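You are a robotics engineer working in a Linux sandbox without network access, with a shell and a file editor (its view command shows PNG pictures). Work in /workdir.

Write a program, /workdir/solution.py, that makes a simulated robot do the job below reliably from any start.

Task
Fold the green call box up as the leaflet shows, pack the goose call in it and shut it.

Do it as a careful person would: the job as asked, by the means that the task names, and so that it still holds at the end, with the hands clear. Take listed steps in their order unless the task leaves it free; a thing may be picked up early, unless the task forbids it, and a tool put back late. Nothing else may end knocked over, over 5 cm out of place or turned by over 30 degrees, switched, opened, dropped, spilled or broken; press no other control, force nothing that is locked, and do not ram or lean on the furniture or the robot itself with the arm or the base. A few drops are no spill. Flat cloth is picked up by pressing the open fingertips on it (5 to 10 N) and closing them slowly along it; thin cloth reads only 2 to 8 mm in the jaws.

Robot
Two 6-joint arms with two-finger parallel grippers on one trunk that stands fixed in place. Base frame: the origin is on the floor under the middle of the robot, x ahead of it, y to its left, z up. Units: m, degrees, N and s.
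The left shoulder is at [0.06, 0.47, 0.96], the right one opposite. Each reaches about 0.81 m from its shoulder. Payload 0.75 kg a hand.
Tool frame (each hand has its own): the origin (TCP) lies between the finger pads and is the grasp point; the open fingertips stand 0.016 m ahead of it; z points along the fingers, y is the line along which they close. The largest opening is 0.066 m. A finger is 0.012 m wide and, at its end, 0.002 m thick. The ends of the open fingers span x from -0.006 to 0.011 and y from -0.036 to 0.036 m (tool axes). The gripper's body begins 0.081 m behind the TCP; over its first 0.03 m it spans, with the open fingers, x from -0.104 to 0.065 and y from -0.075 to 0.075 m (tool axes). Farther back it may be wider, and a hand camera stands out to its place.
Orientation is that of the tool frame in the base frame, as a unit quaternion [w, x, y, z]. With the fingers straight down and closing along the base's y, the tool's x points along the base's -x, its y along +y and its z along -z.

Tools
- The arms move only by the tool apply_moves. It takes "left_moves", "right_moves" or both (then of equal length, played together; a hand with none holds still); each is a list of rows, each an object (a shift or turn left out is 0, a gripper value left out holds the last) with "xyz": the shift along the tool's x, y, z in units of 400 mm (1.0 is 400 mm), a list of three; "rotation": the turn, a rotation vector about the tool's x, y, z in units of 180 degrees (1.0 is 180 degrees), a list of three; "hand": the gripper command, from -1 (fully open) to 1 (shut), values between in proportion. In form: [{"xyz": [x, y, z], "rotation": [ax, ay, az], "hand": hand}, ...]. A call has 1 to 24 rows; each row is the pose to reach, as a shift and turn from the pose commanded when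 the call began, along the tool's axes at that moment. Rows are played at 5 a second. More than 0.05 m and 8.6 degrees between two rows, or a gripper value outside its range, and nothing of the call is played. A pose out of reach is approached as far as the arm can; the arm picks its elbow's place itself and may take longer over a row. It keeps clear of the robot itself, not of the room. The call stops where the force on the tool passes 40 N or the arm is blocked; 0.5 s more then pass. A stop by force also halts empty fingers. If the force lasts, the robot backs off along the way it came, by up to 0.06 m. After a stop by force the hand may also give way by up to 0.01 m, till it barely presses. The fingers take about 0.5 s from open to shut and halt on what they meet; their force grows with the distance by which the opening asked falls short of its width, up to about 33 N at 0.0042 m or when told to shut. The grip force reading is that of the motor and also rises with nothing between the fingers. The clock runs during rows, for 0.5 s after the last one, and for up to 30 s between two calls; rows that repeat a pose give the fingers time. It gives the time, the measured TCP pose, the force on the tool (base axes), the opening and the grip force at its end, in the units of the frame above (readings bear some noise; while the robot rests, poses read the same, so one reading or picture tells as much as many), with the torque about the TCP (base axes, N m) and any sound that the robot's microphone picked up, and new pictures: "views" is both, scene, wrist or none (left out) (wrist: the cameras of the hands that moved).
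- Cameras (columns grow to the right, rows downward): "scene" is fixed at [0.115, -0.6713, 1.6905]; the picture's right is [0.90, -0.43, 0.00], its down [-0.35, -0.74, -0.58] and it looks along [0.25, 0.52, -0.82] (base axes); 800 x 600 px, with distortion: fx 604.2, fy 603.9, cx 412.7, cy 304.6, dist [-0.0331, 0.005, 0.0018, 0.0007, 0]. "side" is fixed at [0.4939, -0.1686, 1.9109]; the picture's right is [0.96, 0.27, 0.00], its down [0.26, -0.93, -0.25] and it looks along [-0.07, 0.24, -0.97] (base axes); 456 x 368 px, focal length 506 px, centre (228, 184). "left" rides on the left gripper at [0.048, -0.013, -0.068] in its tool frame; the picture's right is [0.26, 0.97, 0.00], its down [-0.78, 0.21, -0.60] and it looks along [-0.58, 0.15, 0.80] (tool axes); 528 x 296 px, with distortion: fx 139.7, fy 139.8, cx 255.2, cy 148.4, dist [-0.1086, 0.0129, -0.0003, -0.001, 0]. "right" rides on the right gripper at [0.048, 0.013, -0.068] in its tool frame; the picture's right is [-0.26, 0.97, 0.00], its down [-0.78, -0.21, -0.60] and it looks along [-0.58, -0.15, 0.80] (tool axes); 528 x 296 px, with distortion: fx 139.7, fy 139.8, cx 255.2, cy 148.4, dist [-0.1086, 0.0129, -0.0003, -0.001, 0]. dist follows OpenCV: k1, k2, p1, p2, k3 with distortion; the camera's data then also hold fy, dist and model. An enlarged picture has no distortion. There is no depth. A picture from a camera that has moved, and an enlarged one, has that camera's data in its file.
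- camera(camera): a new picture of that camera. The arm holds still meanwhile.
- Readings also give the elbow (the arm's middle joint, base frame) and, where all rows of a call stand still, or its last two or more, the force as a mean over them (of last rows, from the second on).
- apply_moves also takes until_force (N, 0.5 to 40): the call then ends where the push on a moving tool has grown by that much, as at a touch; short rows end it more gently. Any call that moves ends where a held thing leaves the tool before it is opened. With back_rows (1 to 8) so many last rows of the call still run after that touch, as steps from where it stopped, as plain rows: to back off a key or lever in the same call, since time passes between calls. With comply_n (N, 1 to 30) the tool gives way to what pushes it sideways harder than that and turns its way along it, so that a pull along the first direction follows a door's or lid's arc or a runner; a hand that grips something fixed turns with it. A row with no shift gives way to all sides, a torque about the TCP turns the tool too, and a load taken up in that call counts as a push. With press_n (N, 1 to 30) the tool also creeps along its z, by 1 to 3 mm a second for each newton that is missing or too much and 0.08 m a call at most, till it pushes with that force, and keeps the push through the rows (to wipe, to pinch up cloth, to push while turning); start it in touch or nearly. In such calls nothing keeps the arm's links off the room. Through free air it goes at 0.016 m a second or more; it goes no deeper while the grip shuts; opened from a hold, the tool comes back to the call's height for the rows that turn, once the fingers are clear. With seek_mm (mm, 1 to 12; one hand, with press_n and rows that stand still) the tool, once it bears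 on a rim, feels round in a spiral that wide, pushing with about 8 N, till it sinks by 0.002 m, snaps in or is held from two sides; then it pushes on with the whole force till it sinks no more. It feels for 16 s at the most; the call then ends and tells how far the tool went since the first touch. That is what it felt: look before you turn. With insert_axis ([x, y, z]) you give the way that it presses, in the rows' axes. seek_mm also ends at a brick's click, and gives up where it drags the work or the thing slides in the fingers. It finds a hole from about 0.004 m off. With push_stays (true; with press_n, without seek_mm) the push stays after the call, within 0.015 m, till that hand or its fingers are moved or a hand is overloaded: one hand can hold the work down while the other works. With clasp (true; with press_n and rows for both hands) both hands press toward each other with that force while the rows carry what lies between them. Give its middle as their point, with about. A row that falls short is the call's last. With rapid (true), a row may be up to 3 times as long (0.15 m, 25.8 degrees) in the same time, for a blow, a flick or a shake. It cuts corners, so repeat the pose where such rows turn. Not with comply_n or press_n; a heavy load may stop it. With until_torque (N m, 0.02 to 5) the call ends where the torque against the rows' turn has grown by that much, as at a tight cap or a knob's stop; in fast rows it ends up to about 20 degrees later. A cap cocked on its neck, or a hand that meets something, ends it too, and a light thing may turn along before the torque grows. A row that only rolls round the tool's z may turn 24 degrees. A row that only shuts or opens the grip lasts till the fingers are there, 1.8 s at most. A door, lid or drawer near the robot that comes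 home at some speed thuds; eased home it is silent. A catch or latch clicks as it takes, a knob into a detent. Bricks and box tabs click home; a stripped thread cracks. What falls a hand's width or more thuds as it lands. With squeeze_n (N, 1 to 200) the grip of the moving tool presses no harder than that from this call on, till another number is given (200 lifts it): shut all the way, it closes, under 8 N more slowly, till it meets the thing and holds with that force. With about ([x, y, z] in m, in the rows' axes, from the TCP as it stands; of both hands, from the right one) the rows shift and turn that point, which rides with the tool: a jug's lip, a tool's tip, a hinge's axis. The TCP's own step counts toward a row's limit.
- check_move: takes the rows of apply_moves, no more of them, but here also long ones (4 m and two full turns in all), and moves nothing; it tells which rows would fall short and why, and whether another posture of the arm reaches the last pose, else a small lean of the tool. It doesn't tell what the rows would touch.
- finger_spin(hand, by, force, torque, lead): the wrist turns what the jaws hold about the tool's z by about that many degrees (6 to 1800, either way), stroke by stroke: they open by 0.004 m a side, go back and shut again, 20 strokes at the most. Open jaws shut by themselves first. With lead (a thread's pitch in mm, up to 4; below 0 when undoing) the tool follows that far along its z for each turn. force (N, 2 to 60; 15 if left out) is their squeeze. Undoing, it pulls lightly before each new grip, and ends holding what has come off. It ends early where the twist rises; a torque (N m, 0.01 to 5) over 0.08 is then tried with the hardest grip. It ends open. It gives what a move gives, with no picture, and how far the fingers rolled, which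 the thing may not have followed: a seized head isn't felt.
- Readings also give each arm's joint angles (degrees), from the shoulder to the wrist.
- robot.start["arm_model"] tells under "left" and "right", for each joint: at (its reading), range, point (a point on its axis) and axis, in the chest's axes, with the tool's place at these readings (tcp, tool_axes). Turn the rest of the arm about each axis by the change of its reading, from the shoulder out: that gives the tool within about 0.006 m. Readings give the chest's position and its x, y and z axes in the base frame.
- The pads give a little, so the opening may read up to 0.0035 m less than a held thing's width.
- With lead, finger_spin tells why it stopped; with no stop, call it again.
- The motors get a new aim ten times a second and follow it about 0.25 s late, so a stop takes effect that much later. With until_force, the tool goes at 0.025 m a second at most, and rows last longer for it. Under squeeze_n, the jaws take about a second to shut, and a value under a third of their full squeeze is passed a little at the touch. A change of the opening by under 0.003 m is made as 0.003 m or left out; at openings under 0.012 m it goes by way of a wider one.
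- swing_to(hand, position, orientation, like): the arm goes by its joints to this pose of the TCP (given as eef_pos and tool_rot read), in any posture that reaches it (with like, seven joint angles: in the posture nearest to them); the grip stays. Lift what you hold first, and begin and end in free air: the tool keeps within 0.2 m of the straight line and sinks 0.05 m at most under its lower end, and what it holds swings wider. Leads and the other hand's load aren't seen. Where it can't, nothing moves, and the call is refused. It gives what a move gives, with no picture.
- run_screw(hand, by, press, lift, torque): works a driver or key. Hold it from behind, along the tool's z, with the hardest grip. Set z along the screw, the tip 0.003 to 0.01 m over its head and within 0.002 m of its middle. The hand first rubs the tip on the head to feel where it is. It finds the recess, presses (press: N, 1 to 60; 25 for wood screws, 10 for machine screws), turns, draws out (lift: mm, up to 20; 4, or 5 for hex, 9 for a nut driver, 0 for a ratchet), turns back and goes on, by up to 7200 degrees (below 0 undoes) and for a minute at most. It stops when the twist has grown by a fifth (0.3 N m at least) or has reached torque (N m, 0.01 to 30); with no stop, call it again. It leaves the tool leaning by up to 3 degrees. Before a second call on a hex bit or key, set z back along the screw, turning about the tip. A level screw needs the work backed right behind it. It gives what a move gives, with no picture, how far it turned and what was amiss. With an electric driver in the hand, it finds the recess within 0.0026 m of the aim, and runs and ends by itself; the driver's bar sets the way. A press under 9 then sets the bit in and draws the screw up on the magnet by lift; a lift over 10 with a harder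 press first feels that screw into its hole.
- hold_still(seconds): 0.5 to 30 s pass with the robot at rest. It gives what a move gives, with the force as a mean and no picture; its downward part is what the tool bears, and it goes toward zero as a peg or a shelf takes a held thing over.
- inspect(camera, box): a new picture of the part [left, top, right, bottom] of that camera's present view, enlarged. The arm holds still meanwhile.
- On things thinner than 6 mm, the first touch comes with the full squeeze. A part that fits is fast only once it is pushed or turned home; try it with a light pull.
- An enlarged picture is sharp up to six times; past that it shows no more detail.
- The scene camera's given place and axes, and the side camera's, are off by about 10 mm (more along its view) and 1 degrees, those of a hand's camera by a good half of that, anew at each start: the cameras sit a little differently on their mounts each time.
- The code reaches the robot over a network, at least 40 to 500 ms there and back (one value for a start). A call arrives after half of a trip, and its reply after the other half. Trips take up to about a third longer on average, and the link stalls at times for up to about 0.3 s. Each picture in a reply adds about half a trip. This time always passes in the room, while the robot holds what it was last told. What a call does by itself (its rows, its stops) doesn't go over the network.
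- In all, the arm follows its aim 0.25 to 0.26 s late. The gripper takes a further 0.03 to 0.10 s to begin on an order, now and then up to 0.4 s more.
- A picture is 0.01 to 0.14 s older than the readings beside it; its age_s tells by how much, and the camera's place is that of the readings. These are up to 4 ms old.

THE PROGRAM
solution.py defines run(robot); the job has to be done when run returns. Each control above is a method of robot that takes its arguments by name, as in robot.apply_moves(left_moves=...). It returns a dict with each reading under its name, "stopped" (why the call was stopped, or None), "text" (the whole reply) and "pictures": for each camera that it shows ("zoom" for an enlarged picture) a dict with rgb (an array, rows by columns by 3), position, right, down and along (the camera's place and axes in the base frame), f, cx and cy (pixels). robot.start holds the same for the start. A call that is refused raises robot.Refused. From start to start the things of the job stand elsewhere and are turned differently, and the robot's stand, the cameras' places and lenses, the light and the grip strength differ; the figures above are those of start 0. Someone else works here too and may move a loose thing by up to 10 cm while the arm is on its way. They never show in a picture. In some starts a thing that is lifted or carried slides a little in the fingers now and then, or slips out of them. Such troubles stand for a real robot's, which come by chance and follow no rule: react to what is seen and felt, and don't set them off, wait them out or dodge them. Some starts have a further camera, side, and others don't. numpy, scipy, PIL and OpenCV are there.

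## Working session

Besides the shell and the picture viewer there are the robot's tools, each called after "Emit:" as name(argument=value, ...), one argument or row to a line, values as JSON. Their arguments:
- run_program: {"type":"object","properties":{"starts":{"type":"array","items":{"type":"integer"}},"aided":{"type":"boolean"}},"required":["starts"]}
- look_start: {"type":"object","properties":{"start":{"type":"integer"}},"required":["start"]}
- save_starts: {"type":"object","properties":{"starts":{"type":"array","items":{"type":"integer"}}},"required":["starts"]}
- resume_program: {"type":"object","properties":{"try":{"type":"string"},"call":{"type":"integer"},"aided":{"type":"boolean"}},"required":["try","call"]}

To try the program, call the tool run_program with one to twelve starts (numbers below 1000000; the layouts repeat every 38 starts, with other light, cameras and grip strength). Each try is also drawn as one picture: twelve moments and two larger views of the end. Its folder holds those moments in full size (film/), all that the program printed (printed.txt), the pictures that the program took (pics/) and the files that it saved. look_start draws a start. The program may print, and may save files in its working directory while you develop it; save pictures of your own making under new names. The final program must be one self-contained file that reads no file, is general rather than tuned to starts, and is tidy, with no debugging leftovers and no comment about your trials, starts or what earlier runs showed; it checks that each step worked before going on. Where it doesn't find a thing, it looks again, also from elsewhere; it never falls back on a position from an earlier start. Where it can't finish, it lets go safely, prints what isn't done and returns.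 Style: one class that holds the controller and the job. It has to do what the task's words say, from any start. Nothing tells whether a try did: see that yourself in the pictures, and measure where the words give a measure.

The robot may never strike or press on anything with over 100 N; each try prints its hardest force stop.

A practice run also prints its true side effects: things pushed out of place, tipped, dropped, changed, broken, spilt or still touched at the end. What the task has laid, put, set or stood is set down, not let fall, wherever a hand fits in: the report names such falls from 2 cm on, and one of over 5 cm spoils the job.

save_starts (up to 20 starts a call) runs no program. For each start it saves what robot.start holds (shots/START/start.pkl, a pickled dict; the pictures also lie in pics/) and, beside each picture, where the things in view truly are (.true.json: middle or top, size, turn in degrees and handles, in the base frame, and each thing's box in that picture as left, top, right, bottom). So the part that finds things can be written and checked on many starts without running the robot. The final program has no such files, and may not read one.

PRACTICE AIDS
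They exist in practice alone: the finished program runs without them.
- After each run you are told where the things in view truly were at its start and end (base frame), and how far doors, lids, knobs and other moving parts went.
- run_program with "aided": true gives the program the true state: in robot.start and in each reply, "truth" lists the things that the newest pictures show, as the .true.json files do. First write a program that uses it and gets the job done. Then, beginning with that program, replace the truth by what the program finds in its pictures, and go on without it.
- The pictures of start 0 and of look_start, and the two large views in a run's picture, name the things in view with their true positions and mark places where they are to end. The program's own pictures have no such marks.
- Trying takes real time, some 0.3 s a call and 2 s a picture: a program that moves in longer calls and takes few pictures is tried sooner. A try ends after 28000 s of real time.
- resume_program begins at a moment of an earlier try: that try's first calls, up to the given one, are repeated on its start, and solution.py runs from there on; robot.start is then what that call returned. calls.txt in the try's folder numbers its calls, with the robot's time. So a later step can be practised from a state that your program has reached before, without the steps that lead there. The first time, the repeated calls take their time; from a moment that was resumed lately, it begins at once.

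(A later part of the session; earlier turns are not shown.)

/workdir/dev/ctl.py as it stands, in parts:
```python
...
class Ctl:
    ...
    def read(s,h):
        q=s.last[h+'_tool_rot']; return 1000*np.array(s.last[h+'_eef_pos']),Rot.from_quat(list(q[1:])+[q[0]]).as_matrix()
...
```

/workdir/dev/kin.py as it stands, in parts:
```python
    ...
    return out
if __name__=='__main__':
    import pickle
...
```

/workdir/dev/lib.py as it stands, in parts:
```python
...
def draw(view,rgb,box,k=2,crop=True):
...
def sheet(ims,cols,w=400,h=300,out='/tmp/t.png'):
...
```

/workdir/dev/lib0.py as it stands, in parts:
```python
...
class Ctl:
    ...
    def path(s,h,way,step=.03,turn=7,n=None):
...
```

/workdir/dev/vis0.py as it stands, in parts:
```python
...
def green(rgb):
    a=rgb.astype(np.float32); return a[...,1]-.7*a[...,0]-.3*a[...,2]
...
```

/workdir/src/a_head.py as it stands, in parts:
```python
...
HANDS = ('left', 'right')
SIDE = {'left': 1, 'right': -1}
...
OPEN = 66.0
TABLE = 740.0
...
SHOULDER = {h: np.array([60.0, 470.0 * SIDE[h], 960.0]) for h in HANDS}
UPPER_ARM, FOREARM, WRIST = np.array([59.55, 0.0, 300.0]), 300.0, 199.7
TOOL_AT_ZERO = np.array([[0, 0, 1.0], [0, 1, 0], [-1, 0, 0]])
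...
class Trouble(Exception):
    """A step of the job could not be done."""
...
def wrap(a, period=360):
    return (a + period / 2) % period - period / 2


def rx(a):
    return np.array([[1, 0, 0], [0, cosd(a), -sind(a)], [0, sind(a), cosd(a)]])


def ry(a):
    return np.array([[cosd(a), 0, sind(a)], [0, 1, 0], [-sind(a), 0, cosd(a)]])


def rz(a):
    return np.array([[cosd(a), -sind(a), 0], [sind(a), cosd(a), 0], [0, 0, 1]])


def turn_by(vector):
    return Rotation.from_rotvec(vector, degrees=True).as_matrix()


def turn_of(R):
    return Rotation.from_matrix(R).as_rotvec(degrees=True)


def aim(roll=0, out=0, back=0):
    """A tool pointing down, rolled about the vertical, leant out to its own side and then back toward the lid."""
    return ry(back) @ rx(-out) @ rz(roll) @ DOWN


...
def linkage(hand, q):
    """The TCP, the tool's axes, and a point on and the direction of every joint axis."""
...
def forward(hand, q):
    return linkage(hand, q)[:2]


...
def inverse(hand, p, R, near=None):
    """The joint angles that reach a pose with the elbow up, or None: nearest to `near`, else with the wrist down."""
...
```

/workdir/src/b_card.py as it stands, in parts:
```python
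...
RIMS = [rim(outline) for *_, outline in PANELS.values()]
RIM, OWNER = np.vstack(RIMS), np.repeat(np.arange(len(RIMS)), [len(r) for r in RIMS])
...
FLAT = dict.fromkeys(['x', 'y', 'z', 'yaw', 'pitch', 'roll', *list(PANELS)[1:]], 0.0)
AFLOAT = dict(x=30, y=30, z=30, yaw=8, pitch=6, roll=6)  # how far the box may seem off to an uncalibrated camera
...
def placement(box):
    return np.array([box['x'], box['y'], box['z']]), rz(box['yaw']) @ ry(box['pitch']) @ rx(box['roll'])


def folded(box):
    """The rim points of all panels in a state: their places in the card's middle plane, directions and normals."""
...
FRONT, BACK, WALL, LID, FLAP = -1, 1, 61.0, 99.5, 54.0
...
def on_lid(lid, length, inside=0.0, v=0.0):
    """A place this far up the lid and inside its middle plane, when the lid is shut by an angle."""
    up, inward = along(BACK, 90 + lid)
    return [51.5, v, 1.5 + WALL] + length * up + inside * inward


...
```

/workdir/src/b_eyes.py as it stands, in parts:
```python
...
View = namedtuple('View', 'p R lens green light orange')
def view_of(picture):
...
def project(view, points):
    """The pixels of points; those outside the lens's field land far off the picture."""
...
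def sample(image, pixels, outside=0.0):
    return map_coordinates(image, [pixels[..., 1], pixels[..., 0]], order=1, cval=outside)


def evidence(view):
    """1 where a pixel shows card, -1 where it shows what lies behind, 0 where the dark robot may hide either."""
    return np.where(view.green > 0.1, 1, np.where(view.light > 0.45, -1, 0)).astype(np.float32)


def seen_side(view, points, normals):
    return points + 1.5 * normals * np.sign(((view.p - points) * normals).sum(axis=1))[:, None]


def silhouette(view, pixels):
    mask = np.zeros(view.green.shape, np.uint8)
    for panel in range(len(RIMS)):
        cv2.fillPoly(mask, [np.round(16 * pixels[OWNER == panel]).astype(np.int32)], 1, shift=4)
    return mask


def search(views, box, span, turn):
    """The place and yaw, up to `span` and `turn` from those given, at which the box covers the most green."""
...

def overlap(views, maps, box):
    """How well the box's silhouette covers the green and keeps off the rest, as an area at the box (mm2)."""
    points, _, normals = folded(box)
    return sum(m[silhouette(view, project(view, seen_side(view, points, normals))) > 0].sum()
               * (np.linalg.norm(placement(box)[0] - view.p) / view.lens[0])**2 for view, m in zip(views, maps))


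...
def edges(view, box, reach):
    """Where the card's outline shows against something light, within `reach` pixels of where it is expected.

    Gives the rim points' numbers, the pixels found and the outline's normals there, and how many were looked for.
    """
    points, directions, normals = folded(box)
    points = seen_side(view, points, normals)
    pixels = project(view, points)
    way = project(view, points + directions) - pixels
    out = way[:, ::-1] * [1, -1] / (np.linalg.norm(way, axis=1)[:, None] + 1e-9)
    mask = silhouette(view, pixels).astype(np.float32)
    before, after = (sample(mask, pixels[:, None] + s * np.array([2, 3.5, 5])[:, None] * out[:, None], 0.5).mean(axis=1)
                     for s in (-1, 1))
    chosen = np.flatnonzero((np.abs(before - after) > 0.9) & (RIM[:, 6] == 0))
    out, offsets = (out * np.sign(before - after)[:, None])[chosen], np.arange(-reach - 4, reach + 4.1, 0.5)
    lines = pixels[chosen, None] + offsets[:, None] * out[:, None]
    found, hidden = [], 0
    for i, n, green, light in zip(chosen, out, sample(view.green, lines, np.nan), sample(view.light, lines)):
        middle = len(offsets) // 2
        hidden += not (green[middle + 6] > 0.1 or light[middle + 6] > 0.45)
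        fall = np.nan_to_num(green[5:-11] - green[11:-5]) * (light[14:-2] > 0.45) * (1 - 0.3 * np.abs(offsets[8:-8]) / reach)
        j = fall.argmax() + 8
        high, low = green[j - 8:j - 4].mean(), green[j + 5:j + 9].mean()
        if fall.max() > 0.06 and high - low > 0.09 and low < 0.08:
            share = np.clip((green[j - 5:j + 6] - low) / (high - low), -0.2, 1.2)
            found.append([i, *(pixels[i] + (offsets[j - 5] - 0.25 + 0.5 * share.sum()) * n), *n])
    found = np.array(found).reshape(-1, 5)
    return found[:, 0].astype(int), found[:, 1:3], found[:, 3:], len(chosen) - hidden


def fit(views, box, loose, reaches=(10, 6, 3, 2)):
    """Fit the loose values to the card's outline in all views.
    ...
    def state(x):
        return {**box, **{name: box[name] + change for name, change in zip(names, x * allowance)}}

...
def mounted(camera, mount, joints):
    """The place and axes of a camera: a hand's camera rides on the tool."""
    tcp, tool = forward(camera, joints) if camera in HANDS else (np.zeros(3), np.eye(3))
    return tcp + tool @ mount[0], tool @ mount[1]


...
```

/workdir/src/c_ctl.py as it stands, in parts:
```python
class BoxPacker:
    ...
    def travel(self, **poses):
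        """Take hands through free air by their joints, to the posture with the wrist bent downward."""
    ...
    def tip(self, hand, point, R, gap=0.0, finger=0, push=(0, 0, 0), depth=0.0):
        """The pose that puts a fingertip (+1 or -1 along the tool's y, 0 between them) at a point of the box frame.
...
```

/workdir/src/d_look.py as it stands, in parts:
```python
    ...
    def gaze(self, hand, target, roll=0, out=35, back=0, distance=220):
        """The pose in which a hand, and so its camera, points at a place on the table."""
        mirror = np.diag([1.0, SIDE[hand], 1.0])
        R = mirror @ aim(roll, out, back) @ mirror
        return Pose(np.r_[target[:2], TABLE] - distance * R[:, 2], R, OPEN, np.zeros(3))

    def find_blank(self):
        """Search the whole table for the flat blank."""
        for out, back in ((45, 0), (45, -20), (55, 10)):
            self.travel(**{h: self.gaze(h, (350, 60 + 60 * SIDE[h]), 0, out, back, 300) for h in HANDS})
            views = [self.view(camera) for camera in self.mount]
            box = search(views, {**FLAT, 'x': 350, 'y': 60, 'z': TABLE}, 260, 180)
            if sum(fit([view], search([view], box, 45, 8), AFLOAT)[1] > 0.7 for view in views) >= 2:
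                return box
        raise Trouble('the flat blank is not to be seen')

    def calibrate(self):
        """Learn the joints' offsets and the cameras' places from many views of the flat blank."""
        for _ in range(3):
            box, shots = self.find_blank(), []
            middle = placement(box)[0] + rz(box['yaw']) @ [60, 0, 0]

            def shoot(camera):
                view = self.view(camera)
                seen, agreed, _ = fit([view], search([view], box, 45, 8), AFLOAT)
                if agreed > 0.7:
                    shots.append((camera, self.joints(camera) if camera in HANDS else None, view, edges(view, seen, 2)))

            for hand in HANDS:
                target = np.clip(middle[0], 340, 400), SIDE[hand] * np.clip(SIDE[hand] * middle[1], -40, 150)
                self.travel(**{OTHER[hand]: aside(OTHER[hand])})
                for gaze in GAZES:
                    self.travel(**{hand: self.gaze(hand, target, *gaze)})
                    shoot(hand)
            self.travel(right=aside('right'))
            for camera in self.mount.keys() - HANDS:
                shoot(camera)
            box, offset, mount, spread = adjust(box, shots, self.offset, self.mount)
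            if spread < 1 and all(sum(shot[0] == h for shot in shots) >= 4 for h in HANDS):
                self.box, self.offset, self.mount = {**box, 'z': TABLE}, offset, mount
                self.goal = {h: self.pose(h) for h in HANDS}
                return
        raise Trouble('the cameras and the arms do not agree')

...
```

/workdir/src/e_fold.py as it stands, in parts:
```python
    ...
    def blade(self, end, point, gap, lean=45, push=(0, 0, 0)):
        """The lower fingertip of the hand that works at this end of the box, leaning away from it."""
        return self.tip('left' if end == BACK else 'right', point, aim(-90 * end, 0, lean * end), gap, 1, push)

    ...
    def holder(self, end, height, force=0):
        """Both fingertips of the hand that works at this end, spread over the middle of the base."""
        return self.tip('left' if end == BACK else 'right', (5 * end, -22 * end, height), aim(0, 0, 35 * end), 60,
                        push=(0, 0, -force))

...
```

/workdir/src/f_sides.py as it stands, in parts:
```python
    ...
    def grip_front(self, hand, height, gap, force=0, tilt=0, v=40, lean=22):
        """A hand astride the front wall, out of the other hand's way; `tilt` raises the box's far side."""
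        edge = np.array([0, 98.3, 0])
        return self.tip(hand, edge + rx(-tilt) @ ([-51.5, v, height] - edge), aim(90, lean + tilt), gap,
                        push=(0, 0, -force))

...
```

View /tmp/t.png

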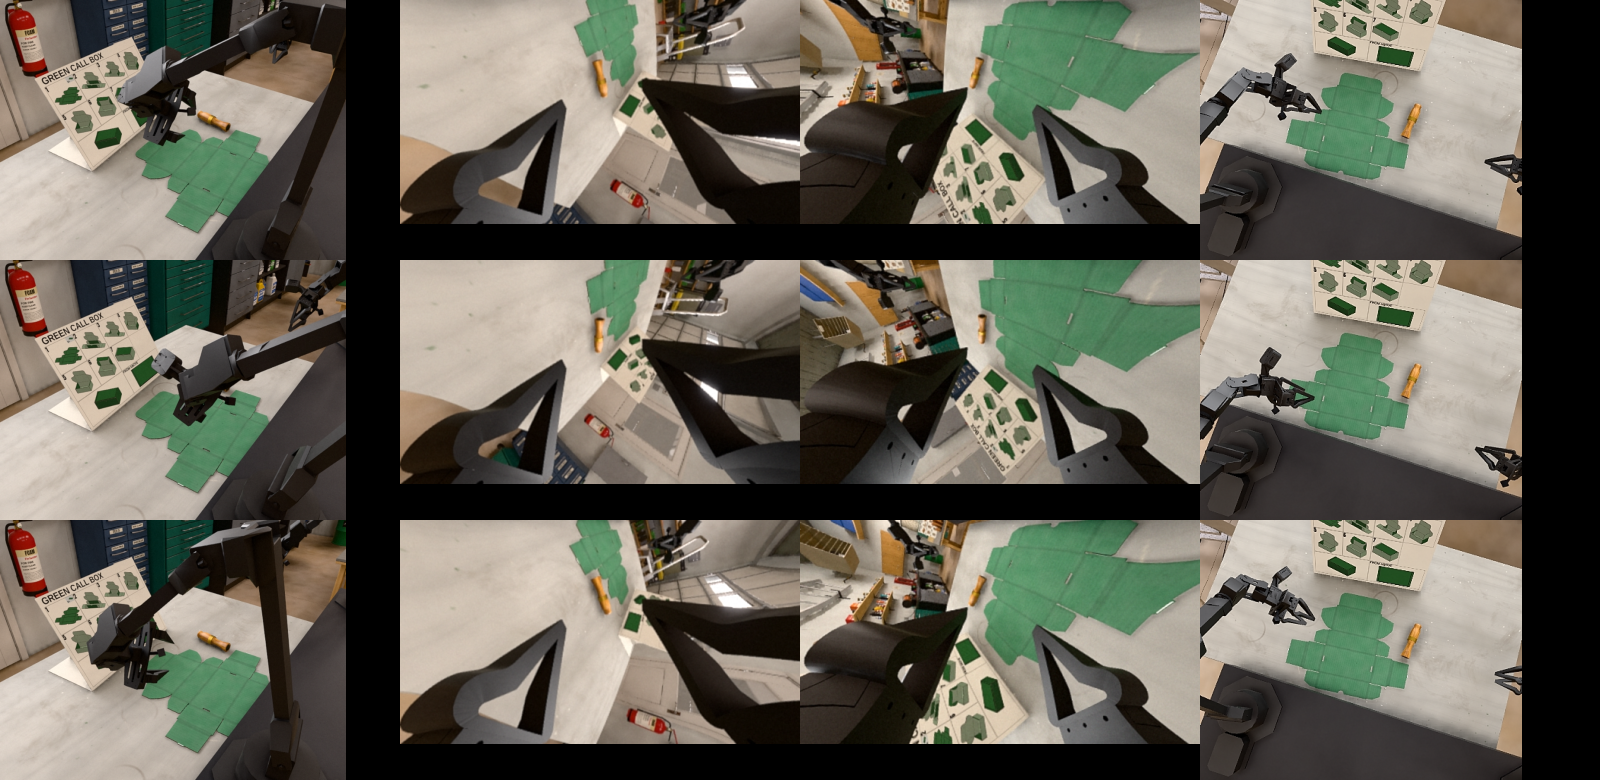

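```bash
cd /workdir && cat > /tmp/v2.py <<'E'
exec(open('/workdir/dev/lib.py').read())
P=pickle.load(open('runs/047_start36/pics.pkl','rb'))
def V(p):
    c=p['camera']; pp,R=mounted(c,p['mount'][c],p['q'][c]+p['offset'][c] if c in HANDS else None); return view_of(p['picture'])._replace(p=pp,R=R)
ims=[]
for k in (0,4,8):
    vs=[V(p) for p in P[k:k+4]]
    box=search(vs,{**FLAT,'x':350,'y':60,'z':TABLE},260,180); print(box['x'],box['y'],box['yaw'])
    for v,p in zip(vs,P[k:k+4]):
        b,a,_=fit([v],search([v],box,45,8),AFLOAT); print('  ',p['camera'],round(a,2),np.array([b[k] for k in AFLOAT])); ims.append(draw(v,p['picture']['rgb'],b))
sheet(ims,4,380,280)
L=pickle.load(open('runs/047_start8/log.pkl','rb'))
for l in L[48:54]: print(l[0],l[1],l[3]['right_wrist_force'],l[3]['right_eef_pos'],l[3]['right_finger_gap'],l[3]['stopped'])
E
python3 /tmp/v2.py
```

```text
353.25 274.5 -112.5
   scene 0.12 [ 355.9  297.   732.4 -112.3   -4.4   -2.1]
   right 0.49 [ 297.3  197.9  729.4 -117.9    2.8    5. ]
   left 0.2 [ 366.7  303.   743.6 -117.8    2.3   -7.5]
   side 0.22 [ 356.4  262.4  738.6 -107.1   -1.9    1.2]
379.25 209.5 131.0
   scene 0.1 [410.2 208.6 733.8 142.1   5.5  -0.9]
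   right 0.39 [337.1 128.2 754.1 142.4  -0.5   4.6]
   left 0.22 [361.  234.1 753.1 135.   -1.8  -0.5]
   side 0.15 [407.1 167.8 732.5 133.4   0.6   8.2]
376.0 203.0 131.0
   scene 0.13 [395.6 216.9 758.5 135.2   1.5   2.1]
   right 0.48 [350.6 139.2 734.4 133.    5.6   9.1]
   left 0.16 [373.1 233.5 750.7 134.5  -3.9  -1.1]
   side 0.22 [363.  183.8 732.8 116.5  -3.3  -2.7]
49 apply_moves [0.5, 1.3, 4.0] [0.4411, -0.2874, 0.7563] 0.0298 None
50 apply_moves [-16.7, -5.9, 2.2] [0.58, -0.2715, 0.7689] 0.0298 None
51 apply_moves [-1.4, -0.8, 8.6] [0.58, -0.2717, 0.7562] 0.0298 None
52 apply_moves [-5.0, -2.0, -0.5] [0.5764, -0.2705, 0.7571] 0.0556 stopped in row 1 (right hand): the force on the tool passed its limit at 40 N (the readings are from after the stop); the commanded pose is now the measured one
53 swing_to [-7.5, -2.9, 0.3] [0.5765, -0.2705, 0.7572] 0.0556 None
54 swing_to [0.5, -0.4, -1.9] [0.5759, -0.2708, 0.7573] 0.0556 None
```

View /tmp/t.png

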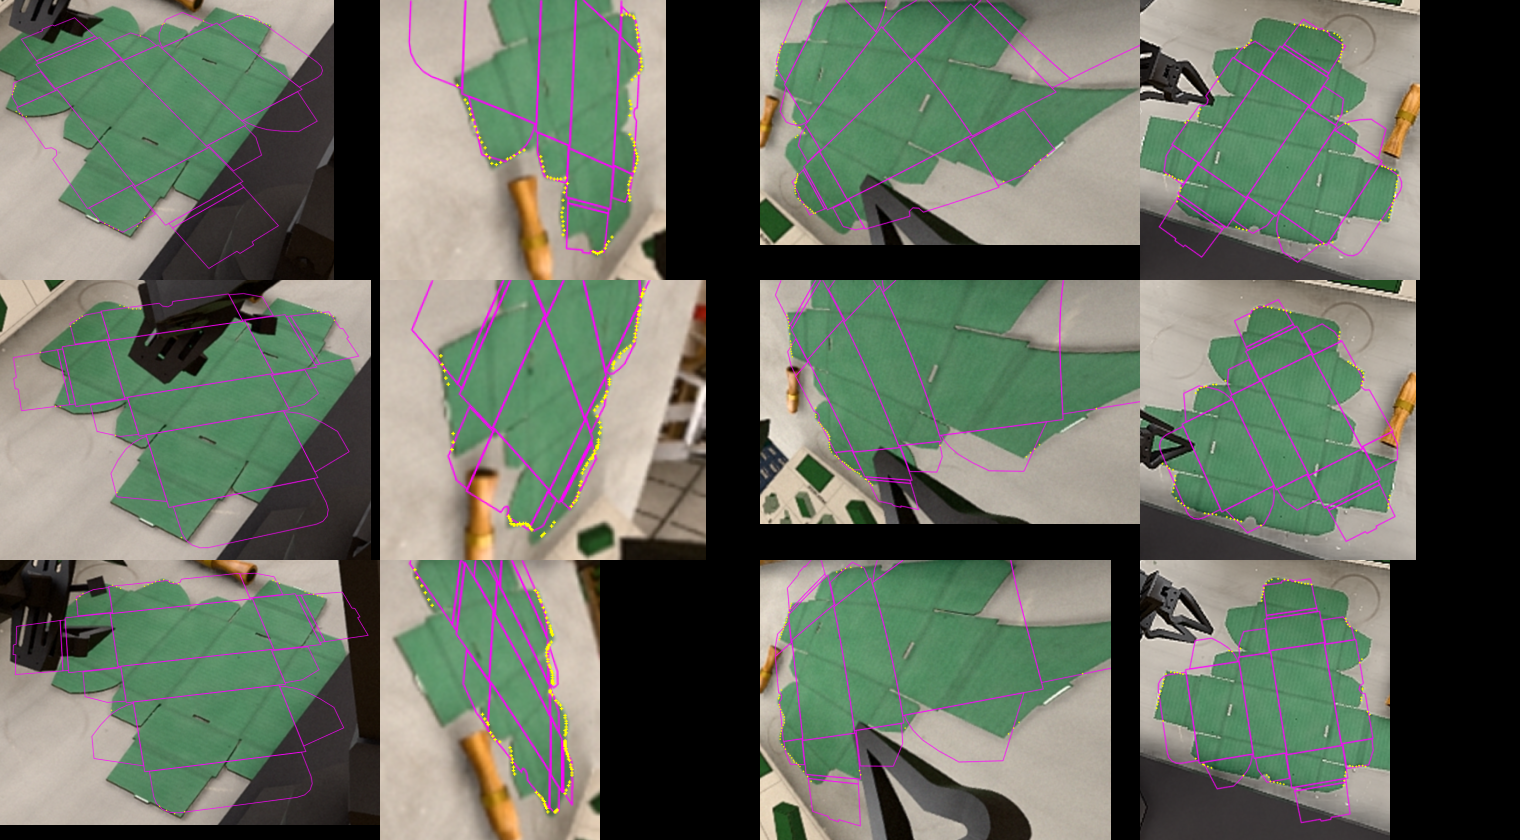

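```bash
cd /workdir && python3 - <<'E'
s=open('src/b_eyes.py').read()
a=s.index("def silhouette("); b=s.index("def overlap(")
s=s[:a]+'''def silhouette(shape, pixels):
    mask = np.zeros(shape, np.uint8)
    for panel in range(len(RIMS)):
        cv2.fillPoly(mask, [np.round(16 * pixels[OWNER == panel]).astype(np.int32)], 1, shift=4)
    return mask


def search(views, box, span, turn):
    """The place and yaw, up to `span` and `turn` from those given, at which the box covers the most green."""
    place, steps = placement(box)[0], np.arange(-span - 300, span + 301, 5.0)
    grid = place + np.stack(np.meshgrid(steps, steps, 0), -1)[:, :, 0]
    maps = [sample(evidence(view), project(view, grid)) for view in views]

    def match(yaw):
        points, score = folded({**box, 'yaw': yaw})[0], 0
        for view, seen in zip(views, maps):
            shadow = view.p + (points - view.p) * (view.p[2] - place[2]) / np.maximum(view.p[2] - points[:, 2:], 20)
            score += cv2.matchTemplate(seen, np.float32(silhouette((121, 121), (shadow - place)[:, :2] / 5 + 60)), cv2.TM_CCORR)
        _, best, _, at = cv2.minMaxLoc(score)
        return best, *(place[:2] + 5 * np.array(at) - span), wrap(yaw)

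    _, x, y, yaw = max(map(match, box['yaw'] + np.arange(-turn, turn + 1, 4)))
    return {**box, 'x': x, 'y': y, 'yaw': yaw}


'''+s[b:]
s=s.replace("m[silhouette(view, project","m[silhouette(m.shape, project").replace("mask = silhouette(view, pixels)","mask = silhouette(view.green.shape, pixels)")
open('src/b_eyes.py','w').write(s)
s=open('src/d_look.py').read()
a=s.index("        for out, back in ((45, 0)"); b=s.index("    def calibrate(")
s=s[:a]+'''        for out, back, distance in ((30, -10, 330), (45, -20, 350), (20, 0, 330)):
            self.travel(**{h: self.gaze(h, (370, 50 + 110 * SIDE[h]), 0, out, back, distance) for h in HANDS})
            views = [self.view(camera) for camera in self.mount]
            for first in views:
                box = search([first], {**FLAT, 'x': 350, 'y': 60, 'z': TABLE}, 260, 180)
                fits = [fit([view], search([view], box, 70, 8), AFLOAT) for view in views]
                seen = [state for state, agreed, _ in fits if agreed > 0.8]
                if len(seen) >= 2:
                    return {**box, **{name: np.median([state[name] for state in seen]) for name in 'xy'}}
        raise Trouble('the flat blank is not to be seen')

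'''+s[b:]
s=s.replace("search([view], box, 45, 8), AFLOAT)\n                if agreed > 0.7","search([view], box, 60, 8), AFLOAT)\n                if agreed > 0.8")
open('src/d_look.py','w').write(s)
E
cat >> dev/lib.py <<'E'
def V(p):
    c=p['camera']; pp,R=mounted(c,p['mount'][c],p['q'][c]+p['offset'][c] if c in HANDS else None); return view_of(p['picture'])._replace(p=pp,R=R)
def key(n): return n[15:].replace('wall top','top').replace(' wall','').replace('lid wing','wing').replace('tuck ','')
def true_state(T):
    b=T['green call box']; s={**FLAT,'x':1000*b['centre'][0],'y':1000*b['centre'][1],'z':TABLE,'yaw':b['yaw']+90}
    s.update({key(n):t['now'] for n,t in T.items() if 'now' in t}); return s
E
cat > /tmp/v3.py <<'E'
exec(open('/workdir/dev/lib.py').read())
t=time.time()
for n in range(38):
    st=pickle.load(open('shots/%d/start.pkl'%n,'rb'))
    T={t['name']:t for c in st['pictures'] for t in json.load(open('shots/%d/pics/000_%s.true.json'%(n,c)))['things']}
    tb=true_state(T); o='%d:'%n
    for c,p in st['pictures'].items():
        v=view_of(p); b=search([v],{**FLAT,'x':350,'y':60,'z':TABLE},260,180); b,a,_=fit([v],b,AFLOAT)
        o+=' %s%.2f'%('+' if abs(wrap(b['yaw']-tb['yaw']))<10 else 'X',a)
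    print(o,end='\n' if n%4==3 else ' | ')
print(time.time()-t)
E
python3 /tmp/v3.py
```

```text
0: +1.00 +0.53 +1.00 +1.00 | 1: +1.05 +1.01 +1.01 +0.91 | 2: +0.99 +0.95 +1.00 +0.98 | 3: +1.00 +1.01 +1.01 +0.97
4: +0.99 +0.99 +1.01 +0.97 | 5: +0.96 +1.01 +1.01 +0.97 | 6: +1.02 +0.97 +0.99 +0.95 | 7: +1.01 +0.99 +1.00 +0.98
8: +0.98 +0.98 +0.99 +0.97 | 9: +1.00 +0.96 +1.00 +1.06 | 10: +1.01 +1.01 +1.01 +1.00 | 11: +1.02 +1.02 +1.00 +0.99
12: +1.00 +1.00 +1.01 +0.90 | 13: +0.99 +1.00 +1.02 +1.02 | 14: +1.00 +1.00 +1.00 +1.01 | 15: +1.01 +1.01 +1.00 +1.01
16: +1.04 +1.03 +1.04 +1.08 | 17: +0.99 +1.01 +1.00 +1.01 | 18: +0.99 +1.00 +1.00 +0.96 | 19: +1.00 +1.03 +0.99 +0.98
20: +1.01 +1.02 +0.98 +0.98 | 21: +1.00 +0.98 +1.00 +0.87 | 22: +1.04 +0.96 +1.00 +1.00 | 23: +1.02 +0.99 +1.02 +1.04
24: +1.01 +0.96 +1.00 +0.87 | 25: +0.95 +1.00 +1.01 +1.00 | 26: +1.01 +1.01 +0.99 +1.03 | 27: +1.00 X0.00 +1.00 +1.03
28: +0.89 +0.99 +1.01 +1.00 | 29: +0.99 +1.02 +0.99 +0.95 | 30: +1.00 +0.89 +1.00 +1.00 | 31: +0.99 X0.00 +0.99 +1.06
32: +1.00 +1.01 +1.02 +1.00 | 33: +0.99 +1.03 +1.00 +1.00 | 34: +1.01 +1.02 +1.02 +0.91 | 35: +1.00 +0.99 +0.99 +0.98
36: +0.99 +0.98 +0.99 +1.00 | 37: +0.99 +1.01 +1.02 +0.98 | 43.769022703170776
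```

```bash
cd /workdir && cat > dev/cal3.py <<'E'
exec(open('/workdir/dev/lib.py').read())
np.set_printoptions(precision=2)
def grav(h,q):
    p,R,pts,A=linkage(h,q); sh,e,w=pts[0],pts[2],pts[3]
    M=[(1,.8,sh+.7*(e-sh)),(2,.32,e+.35*(w-e)),(3,.41,e+.88*(w-e)),(4,.12,w+50*R[:,2]),(5,.85,p+R@[-18,0,-95])]
    return np.array([sum(A[j]@np.cross(x-pts[j],[0,0,-9.81e-3*m]) for k,m,x in M if k>=j) for j in range(6)])
def load(run):
    f=run+'/shots.pkl'
    if os.path.exists(f): return pickle.load(open(f,'rb'))
    P=pickle.load(open(run+'/pics.pkl','rb')); S=[]
    for p in P:
        if p['camera'] not in HANDS: continue
        tb=true_state(p['truth']); tb={**FLAT,**{k:tb[k] for k in('x','y','z','yaw')}}; v=V(p); b,a,_=fit([v],search([v],tb,60,8),AFLOAT); e=edges(v,b,2)
        if a>.85 and len(e[0])>50: S.append(dict(h=p['camera'],q=p['q'][p['camera']],lens=v.lens,e=e,tb=tb,k=(tb['x']//3,tb['y']//3,tb['yaw']),after=p['after'],mount=P[0]['mount'][p['camera']],a=a))
    pickle.dump(S,open(f,'wb')); return S
def solve(S,mode,anchor):
    ks=sorted({s['k'] for s in S}); B={s['k']:s['tb'] for s in S}; nb=3*len(ks)
    for s in S: s['g']=grav(s['h'],s['q'])
    def tool(x,h,q,g):
        a=x[nb:].reshape(2,-1)[HANDS.index(h)]; q=q+4*a[:6]
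        if mode&1: q=q+a[12:18]*g*[0,.2,.2,1,1,1]
        if mode&2: q=q+a[18:24]*.3*np.tanh(g/.03)
        p,R=forward(h,q)
        if mode&4: p=p+a[24:27]*3; d=turn_by(a[27:30]*.5); p=SHOULDER[h]+d@(p-SHOULDER[h]); R=d@R
        return p,R,a
    def ms(x):
        F={k:folded({**B[k],**{n:B[k][n]+d for n,d in zip(('x','y','yaw'),x[3*i:3*i+3]*anchor)}}) for i,k in enumerate(ks)}
        for s in S:
            p,R,a=tool(x,s['h'],s['q'],s['g']); v=View(p+R@(s['mount'][0]+5*a[6:9]),R@s['mount'][1]@turn_by(.35*a[9:12]),s['lens'],0,0,0)
            i,px,out,_=s['e']; pts,_,N=F[s['k']]; yield ((project(v,seen_side(v,pts[i],N[i]))-px)*out).sum(1)
    r=least_squares(lambda x:np.concatenate([*(m/1 for m in ms(x)),x]),np.zeros(nb+60),loss='soft_l1')
    return r.x[:nb].reshape(-1,3)*anchor,r.x[nb:].reshape(2,-1),np.sqrt(np.mean(np.concatenate(list(ms(r.x)))**2)),lambda h,q:tool(r.x,h,q,grav(h,q))[:2]
if __name__=='__main__':
  for run in sys.argv[1:]:
    S=load(run); print(run,len(S),'views; pts',int(np.mean([len(s['e'][0]) for s in S])))
    for anchor in (np.array([30,30,5]),np.array([.03,.03,.3])):
      for mode in (0,1,2,4,7):
        b,a,rms,_=solve(S,mode,anchor); print('mode',mode,'rms %.3f'%rms,'blank',b.mean(0),'off',4*a[0,:6],4*a[1,:6])
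        if mode in(1,2,4): print('      ',*a[:,{1:slice(12,18),2:slice(18,24),4:slice(24,30)}[mode]])
E
time python3 dev/cal3.py runs/047_start{8,19}
```

```text
runs/047_start8 45 views; pts 162
mode 0 rms 0.504 blank [-0.48  0.65  0.07] off [ 1.02  0.09 -0.19 -2.5  -0.03  0.21] [ 0.61 -0.05 -0.11 -1.37 -0.16 -2.77]
mode 1 rms 0.485 blank [0.99 0.36 0.04] off [ 0.99  0.45 -0.23 -2.62  0.07  0.17] [ 0.52  0.55 -0.44 -1.45 -0.06 -2.76]
       [-0.   -0.12 -0.36 -0.28  0.18  0.87] [-0.   -0.17 -0.04 -0.24  0.03 -0.07]
mode 2 rms 0.496 blank [-0.47  0.77  0.1 ] off [ 0.99  0.06 -0.16 -2.46 -0.03  0.15] [ 0.59 -0.06 -0.1  -1.33 -0.16 -2.82]
       [-0.    0.   -0.    0.17 -0.04  0.22] [-0.   -0.   -0.    0.07 -0.13 -0.04]
mode 4 rms 0.461 blank [ 0.27  0.17 -0.01] off [ 1.15  0.52 -0.24 -2.53 -0.04  0.5 ] [ 0.38  0.14 -0.1  -1.41 -0.14 -2.9 ]
       [-0.02 -0.5  -0.86 -0.05 -1.42 -0.03] [ 0.01  0.49 -0.42  0.54  0.12  0.01]
mode 7 rms 0.409 blank [ 1.35 -0.45 -0.03] off [ 1.09  1.08 -0.1  -2.48 -0.18  0.19] [ 0.36  0.53 -0.27 -1.44 -0.19 -2.88]
mode 0 rms 0.525 blank [-0.02 -0.18 -0.14] off [ 0.95  0.13 -0.28 -2.49 -0.    0.08] [ 0.51 -0.08 -0.08 -1.37 -0.19 -2.77]
mode 1 rms 0.500 blank [ 0.   -0.28 -0.14] off [ 1.03  0.43 -0.2  -2.61  0.08  0.15] [ 0.54  0.48 -0.46 -1.45 -0.1  -2.71]
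       [ 0.   -0.11 -0.38 -0.27  0.18  0.78] [ 0.   -0.17  0.13 -0.27 -0.01  0.04]
mode 2 rms 0.519 blank [-0.02 -0.19 -0.14] off [ 0.92  0.11 -0.26 -2.45 -0.01 -0.01] [ 0.48 -0.09 -0.06 -1.33 -0.18 -2.83]
       [ 0.    0.   -0.    0.12 -0.08  0.26] [ 0.   -0.   -0.    0.07 -0.12  0.02]
mode 4 rms 0.473 blank [-0.   -0.19  0.18] off [ 0.77  0.56 -0.25 -2.55 -0.03  0.4 ] [ 0.71  0.14 -0.04 -1.41 -0.15 -2.85]
       [-0.77 -1.24 -0.82 -0.06 -1.38 -0.03] [ 1.08  0.03 -0.63  0.64 -0.02  0.02]
mode 7 rms 0.424 blank [ 0.   -0.15  0.19] off [ 0.63  0.98 -0.03 -2.48 -0.19  0.07] [ 0.76  0.36 -0.2  -1.45 -0.21 -2.82]
runs/047_start19 44 views; pts 165
mode 0 rms 0.336 blank [-3.03  3.23  0.65] off [-0.04 -0.1   0.38 -1.05  0.92 -1.4 ] [-0.95 -0.22  0.29  3.87 -0.28 -3.47]
mode 1 rms 0.323 blank [-2.77  3.17  0.65] off [-0.05 -0.27  0.63 -1.07  0.93 -1.4 ] [-0.96 -0.22  0.48  3.86 -0.27 -3.47]
       [-0.    0.09 -0.3  -0.06  0.16  0.  ] [-0.    0.03 -0.3  -0.09  0.04 -0.15]
mode 2 rms 0.331 blank [-2.87  3.21  0.67] off [-0.04 -0.1   0.37 -1.08  0.91 -1.37] [-0.95 -0.16  0.24  3.84 -0.29 -3.46]
       [-0.   -0.    0.01 -0.14  0.03 -0.05] [ 0.   -0.    0.   -0.16  0.04 -0.03]
mode 4 rms 0.324 blank [-3.17  2.68  0.62] off [ 0.16  0.05  0.36 -1.02  0.84 -1.21] [-0.95 -0.11  0.26  3.85 -0.32 -3.51]
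       [ 0.03  0.26  0.31  0.14 -0.4  -0.  ] [ 0.   -0.29  0.48  0.11  0.2  -0.03]
mode 7 rms 0.309 blank [-2.75  1.91  0.59] off [ 0.16  0.27  0.53 -0.97  0.8  -1.28] [-1.02 -0.35  0.54  3.85 -0.28 -3.53]
mode 0 rms 0.398 blank [-0.26  0.03  0.45] off [-0.1  -0.13  0.15 -0.96  0.95 -1.65] [-1.29 -0.21  0.34  3.84 -0.27 -3.56]
mode 1 rms 0.365 blank [-0.13  0.01  0.38] off [-0.05  0.29  0.37 -1.1   1.03 -1.67] [-1.31 -0.28  0.49  3.83 -0.28 -3.51]
       [-0.   -0.14 -0.62 -0.41  0.1   0.52] [-0.    0.05 -0.17 -0.12 -0.02 -0.62]
mode 2 rms 0.388 blank [-0.26  0.02  0.47] off [-0.08 -0.11  0.16 -1.02  0.91 -1.63] [-1.27 -0.14  0.29  3.81 -0.28 -3.54]
       [-0.   -0.    0.   -0.33  0.    0.14] [-0.   -0.    0.01 -0.16  0.05 -0.02]
mode 4 rms 0.336 blank [-0.03  0.    0.02] off [ 0.61  0.08  0.36 -1.04  0.85 -1.31] [-1.47 -0.14  0.31  3.85 -0.33 -3.45]
       [ 2.27  0.17  0.32  0.12 -0.37 -0.02] [-0.58 -0.13  0.35  0.14  0.12 -0.04]
mode 7 rms 0.324 blank [-0.02  0.    0.05] off [ 0.55  0.29  0.56 -0.97  0.8  -1.4 ] [-1.48 -0.38  0.52  3.84 -0.29 -3.47]
real	3m4.601s
user	3m51.649s
sys	0m0.546s
```

```bash
cd /workdir && cat > dev/cal4.py <<'E'
__name__='x'; exec(open('/workdir/dev/cal3.py').read())
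BL=dict(off=(6,4),mp=(3,5),mr=(3,.35),grav=(6,[0,.2,.2,1,1,1]),back=(6,.3),bp=(3,3),br=(3,.5),f=(2,.01),c=(2,2),k=(2,[.01,.003]),bias=(1,.5),link=(4,2),twist=(5,.4),gain=(6,.01))
def solve(S,use,anchor):
    ks=sorted({s['k'] for s in S}); B={s['k']:s['tb'] for s in S}; nb=3*len(ks); use=['off','mp','mr']+use; n=sum(BL[u][0] for u in use)
    for s in S: s['g']=grav(s['h'],s['q'])
    def par(x,h):
        a=x[nb:].reshape(2,-1)[HANDS.index(h)]; d={u:np.zeros(m) for u,(m,_) in BL.items()}; i=0
        for u in use: m,sc=BL[u]; d[u]=a[i:i+m]*sc; i+=m
        return d
    def tool(d,h,q,g):
        q=q+d['off']+d['grav']*g+d['back']*np.tanh(g/.03)+d['gain']*(q-[30,20,100,20,50,20]); s=-SIDE[h]; t=d['twist']; l=d['link']
        up=rz(s*q[0])@rx(t[0])@ry(q[1]); fo=up@rx(t[1])@rz(t[2])@ry(q[2]-90); to=fo@rx(s*q[3])@rz(t[3])@ry(q[4])@rz(t[4])
        p=up@(UPPER_ARM+[0,l[3],l[0]])+(FOREARM+l[1])*fo[:,0]+(WRIST+l[2])*to[:,0]; R=to@rx(s*q[5])@TOOL_AT_ZERO; D=turn_by(d['br'])
        return SHOULDER[h]+d['bp']+D@p,D@R
    def ms(x):
        F={k:folded({**B[k],**{n:B[k][n]+d for n,d in zip(('x','y','yaw'),x[3*i:3*i+3]*anchor)}}) for i,k in enumerate(ks)}; D={h:par(x,h) for h in HANDS}
        for s in S:
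            d=D[s['h']]; p,R=tool(d,s['h'],s['q'],s['g']); L=np.array(s['lens'],float); L[:2]*=1+d['f'][0]+np.array([-.3,.3])*d['f'][1]; L[2:4]+=d['c']; L[4:6]+=d['k']
            v=View(p+R@(s['mount'][0]+d['mp']),R@s['mount'][1]@turn_by(d['mr']),L,0,0,0)
            i,px,out,_=s['e']; pts,_,N=F[s['k']]; yield ((project(v,seen_side(v,pts[i],N[i]))-px)*out).sum(1)+d['bias']
    x=np.zeros(nb+2*n)
    for it in range(4):
        f=lambda x:np.concatenate(list(ms(x))); r=f(x); J=np.column_stack([(f(x+1e-4*e)-r)/1e-4 for e in np.eye(len(x))]); w=1/np.sqrt(1+(r/(3 if it<2 else .6))**2)
        x=x-np.linalg.solve(J.T@(w[:,None]*J)+np.eye(len(x)),J.T@(w*r)+x)
    return x[:nb].reshape(-1,3)*anchor,{h:par(x,h) for h in HANDS},np.sqrt(np.mean(f(x)**2)),lambda h,q:tool(par(x,h),h,q,grav(h,q))
if sys.argv[1:]:
  for run in sys.argv[1:]:
    S=load(run); print(run)
    fl=[]
    for s in S:
        p,R=mounted(s['h'],s['mount'],s['q']); i,px,out,_=s['e']; pts,_,N=folded(s['tb'])
        def f(x):
            v=View(p+x[:3],R@turn_by(x[3:6]),s['lens'],0,0,0); return ((project(v,seen_side(v,pts[i],N[i]))-px)*out).sum(1)
        fl.append(least_squares(f,np.zeros(6)).fun)
    print(' floor %.3f'%np.sqrt(np.mean(np.concatenate(fl)**2)))
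    for use in ([],['bias'],['bias','f'],['bias','c'],['bias','f','c','k'],['bias','f','c','k','grav'],['bias','f','c','k','link'],['bias','f','c','k','twist'],['bias','f','c','k','gain'],['bias','f','c','k','bp','br'],['bias','f','c','k','back']):
        b,d,rms,_=solve(S,use,np.array([30,30,5])); print(' ',use[-2:],'rms %.3f'%rms,'blank',b.mean(0),*[np.concatenate([d[h][u]*(100 if u in('f','k','gain') else 1) for u in (use if len(use)<5 else use[4:])]) if use else '' for h in HANDS])
E
(OMP_NUM_THREADS=1 python3 dev/cal4.py runs/047_start8 > /tmp/a.txt & OMP_NUM_THREADS=1 python3 dev/cal4.py runs/047_start19 > /tmp/b.txt; wait); cat /tmp/a.txt /tmp/b.txt
```

```text
runs/047_start8
 floor 0.180
  [] rms 0.505 blank [-0.44  0.68  0.06]  
  ['bias'] rms 0.499 blank [-0.68  0.31  0.05] [-0.03] [-0.15]
  ['bias', 'f'] rms 0.481 blank [-0.79  0.28  0.05] [ 0.08 -0.8  -0.53] [-0.07 -0.72 -0.41]
  ['bias', 'c'] rms 0.499 blank [-0.74  0.28  0.06] [-0.01 -0.04 -0.35] [-0.14 -0.16 -0.27]
  ['c', 'k'] rms 0.477 blank [-0.89  0.2   0.06] [ 0.11 -0.88 -0.56  0.35 -0.85  0.19 -0.03] [-0.03 -0.62 -0.42 -0.25 -0.56  0.02  0.03]
  ['k', 'grav'] rms 0.460 blank [ 0.17 -0.08  0.02] [ 0.   -0.01 -0.07 -0.17  0.22  1.44] [ 0.   -0.02  0.02 -0.09  0.09  0.53]
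  ['k', 'link'] rms 0.462 blank [ 0.27 -0.85  0.01] [ 2.04  0.75  0.2  -1.1 ] [ 0.35  0.45 -0.21  0.42]
  ['k', 'twist'] rms 0.438 blank [-1.42 -0.21 -0.01] [ 0.26 -0.18  0.18  0.02  0.  ] [-0.16  0.15  0.07  0.14 -0.2 ]
  ['k', 'gain'] rms 0.438 blank [0.91 0.52 0.07] [-0.08  0.24  0.38  0.73  0.13  0.32] [-0.47 -0.61 -0.11  0.5  -0.14  0.09]
  ['bp', 'br'] rms 0.436 blank [-0.29 -0.33 -0.02] [-0.02 -2.27 -2.02  0.1  -0.59 -0.02] [ 0.04  2.28 -0.24 -0.    0.19  0.01]
  ['k', 'back'] rms 0.465 blank [-1.05  0.25  0.07] [ 0.    0.   -0.    0.06  0.02  0.15] [ 0.   -0.   -0.    0.06 -0.01  0.04]
runs/047_start19
 floor 0.185
  [] rms 0.336 blank [-3.02  3.22  0.65]  
  ['bias'] rms 0.336 blank [-2.99  3.24  0.65] [0.02] [0.01]
  ['bias', 'f'] rms 0.333 blank [-2.86  3.36  0.66] [ 0.03 -0.09 -0.1 ] [ 0.02  0.01 -0.44]
  ['bias', 'c'] rms 0.333 blank [-3.    3.14  0.66] [ 0.02 -0.1   0.03] [ 0.03 -0.45 -0.19]
  ['c', 'k'] rms 0.329 blank [-2.89  3.25  0.66] [ 0.02 -0.08 -0.1   0.02  0.18 -0.08  0.01] [ 0.02  0.03 -0.42 -0.7   0.32 -0.13  0.01]
  ['k', 'grav'] rms 0.316 blank [-2.6   3.15  0.66] [ 0.    0.02 -0.06 -0.1   0.14 -0.07] [ 0.    0.01 -0.05 -0.05  0.03 -0.22]
  ['k', 'link'] rms 0.319 blank [-4.02  3.95  0.73] [-1.61 -1.4   0.68 -0.11] [-0.29 -0.28 -0.86 -0.25]
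  ['k', 'twist'] rms 0.313 blank [-2.89  2.89  0.69] [-0.07  0.07  0.37  0.16 -0.16] [ 0.08 -0.06 -0.05 -0.02  0.09]
  ['k', 'gain'] rms 0.315 blank [-3.19  4.29  0.73] [-0.13 -0.16 -0.37 -0.15 -0.04 -0.09] [-0.25 -0.11 -0.1  -0.03 -0.04 -0.12]
  ['bp', 'br'] rms 0.317 blank [-2.98  2.79  0.65] [ 0.08  0.9   1.    0.05 -0.21 -0.  ] [ 0.   -0.98  0.88  0.09  0.07 -0.01]
  ['k', 'back'] rms 0.325 blank [-2.74  3.21  0.67] [ 0.   -0.    0.   -0.05  0.   -0.02] [ 0.   -0.    0.   -0.04  0.01 -0.01]
```

```bash
cd /workdir && cat > dev/cal5.py <<'E'
import sys; runs=sys.argv[1:]; sys.argv=sys.argv[:1]; exec(open('/workdir/dev/cal4.py').read()); np.set_printoptions(precision=1)
class C(BoxPacker):
    def __init__(s): s.box={**FLAT,'x':338,'y':55,'z':TABLE,'yaw':92}
c=C(); W=[('left',c.blade(BACK,(266,0,2),OPEN,53)),('right',c.blade(FRONT,(-112,22,2),OPEN,53)),('left',c.holder(BACK,3)),('right',c.holder(FRONT,3))]
c.box.update(x=390,y=0,yaw=0)
for h in HANDS: W+=[(h,c.tip(h,(50,100,15),aim(-90,52))),(h,c.grip_front(h,33,0)),(h,c.tip(h,(3,95,30),aim(back=-18))),(h,c.tip(h,on_lid(-8,55,0,100),aim(-90,68,8)))]
A=np.array([30,30,5])
for run in runs:
    S=load(run); print(run); res=[]
    last=S[-1]['k']; S2=[s for s in S if s['after']==['turned']]; S1=[s for s in S if s['after']==[]]; SV=[s for s in S if s['after']==['parked']][-2:]
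    print(len(S1),len(S2),len(SV))
    for s in SV+S2: s['k']=last; s['tb']=S[-1]['tb']
    for name,sub,use in (('all rich',S,['bias','f','c','k','twist','gain','grav','link']),('all',S,[]),('cal1',S1+SV,[]),('cal2',S2,[]),('cal2 f',S2,['f','bias'])):
        b,d,rms,tool=solve(sub,use,A); b=b[sorted({s['k'] for s in sub}).index(last)]; tb=S[-1]['tb']; o=np.array([tb['x'],tb['y'],TABLE])
        if not res: Q=[inverse(h,P.p,P.R)-d[h]['off'] for h,P in W]
        T=np.array([rz(-b[2])@(tool(h,q)[0]+tool(h,q)[1]@[2.5,0,16]-o-[b[0],b[1],0]) for (h,_),q in zip(W,Q)]); res.append(T)
        if len(res)>1: print(' ',name,'rms',np.sqrt(((T-res[0])**2).mean(0)),'mean',(T-res[0]).mean(0),'max',np.abs(T-res[0]).max(0))
E
(OMP_NUM_THREADS=1 python3 dev/cal5.py runs/047_start8 runs/047_start0 > /tmp/a.txt & OMP_NUM_THREADS=1 python3 dev/cal5.py runs/047_start19 > /tmp/b.txt; wait); cat /tmp/a.txt /tmp/b.txt
```

```text
runs/047_start8
18 18 2
  all rms [1.1 0.6 0.6] mean [-0.2 -0.1  0.3] max [3.4 1.5 1.3]
  cal1 rms [1.8 0.9 1. ] mean [ 1.4 -0.8  0.1] max [3.1 1.3 1.4]
  cal2 rms [0.9 0.5 1. ] mean [0.2 0.3 0.2] max [2.  1.1 1.6]
  cal2 f rms [0.9 0.4 0.8] mean [0.2 0.2 0. ] max [2.  0.9 1.6]
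runs/047_start0
18 18 2
  all rms [1.2 1.7 1.9] mean [ 0.9 -1.3  1.5] max [2.3 2.6 3.1]
  cal1 rms [1.6 3.2 2.2] mean [ 1.1 -3.1  1.5] max [3.2 4.8 3.6]
  cal2 rms [1.1 1.  2.6] mean [ 0.9 -0.5  2.6] max [2.4 1.8 3.3]
  cal2 f rms [1.  1.  2.4] mean [ 0.8 -0.5  2.4] max [2.1 1.8 3.3]
runs/047_start19
17 18 2
  all rms [0.8 0.7 1.1] mean [0.7 0.5 0.3] max [1.8 1.7 1.7]
  cal1 rms [0.8 0.9 0.4] mean [ 0.1 -0.7 -0.1] max [2.1 1.6 0.9]
  cal2 rms [0.8 1.2 1.8] mean [0.7 1.  0.4] max [1.7 2.3 2.6]
  cal2 f rms [0.8 1.2 1.8] mean [0.8 1.  0.4] max [1.7 2.3 2.5]
```

```bash
cd /workdir && cat > /tmp/f1.py <<'E'
exec(open('/workdir/dev/lib.py').read())
ims=[]
for run in ('047_start0','047_start8','047_start19'):
    P=pickle.load(open('runs/'+run+'/pics.pkl','rb'))
    for h in HANDS:
        S=[p for p in P if p['camera']==h]; 
        med=np.percentile(np.array([view_of(p['picture']).light for p in S]),80,axis=0)
        v=view_of(S[0]['picture'])._replace(p=P[-1]['mount'][h][0],R=P[-1]['mount'][h][1])
        print(run,h,P[0]['mount'][h][0],P[-1]['mount'][h][0]-P[0]['mount'][h][0],turn_of(P[0]['mount'][h][1].T@P[-1]['mount'][h][1]),np.array(v.lens[:4]))
        k=4; im=cv2.cvtColor(cv2.resize(np.uint8(np.clip(med,0,1)**.6*255),None,fx=k,fy=k,interpolation=cv2.INTER_CUBIC),cv2.COLOR_GRAY2BGR)
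        for s in (1,-1):
            q=(project(v,np.array([[-3.5,33*s,16],[8.5,33*s,16],[8.5,35*s,16],[-3.5,35*s,16]]))+.5)*k-.5
            cv2.polylines(im,[np.int32(q*16)],True,(0,0,255),1,cv2.LINE_AA,4)
        ims.append(im[85*k:190*k,150*k:360*k])
sheet(ims,2,840,420)
E
python3 /tmp/f1.py
```

```text
047_start0 left [ 49.1 -13.3 -67.6] [-0.4  4.4  1.9] [-0.1  0.2  0.1] [139.7 139.8 254.7 147.9]
047_start0 right [ 48.2  11.8 -68.5] [ 0.9 -3.2  0.9] [-0.4  0.2  0.2] [139.7 139.8 254.7 147.9]
047_start8 left [ 47.7 -11.  -67.6] [ 4.8 -2.7 -2.5] [0.2 0.4 0.2] [139.7 139.8 254.7 147.9]
047_start8 right [ 48.2  13.3 -68.6] [ 0.3  0.5 -2.1] [-0.2  0.2  0.1] [139.7 139.8 254.7 147.9]
047_start19 left [ 46.5 -12.  -67.5] [-0.8 -0.6  5.5] [ 0.5 -0.6 -0.3] [139.7 139.8 254.7 147.9]
047_start19 right [ 47.1  13.7 -68.2] [ 5.2  2.7 -5.1] [ 0.4 -0.  -0. ] [139.7 139.8 254.7 147.9]
```

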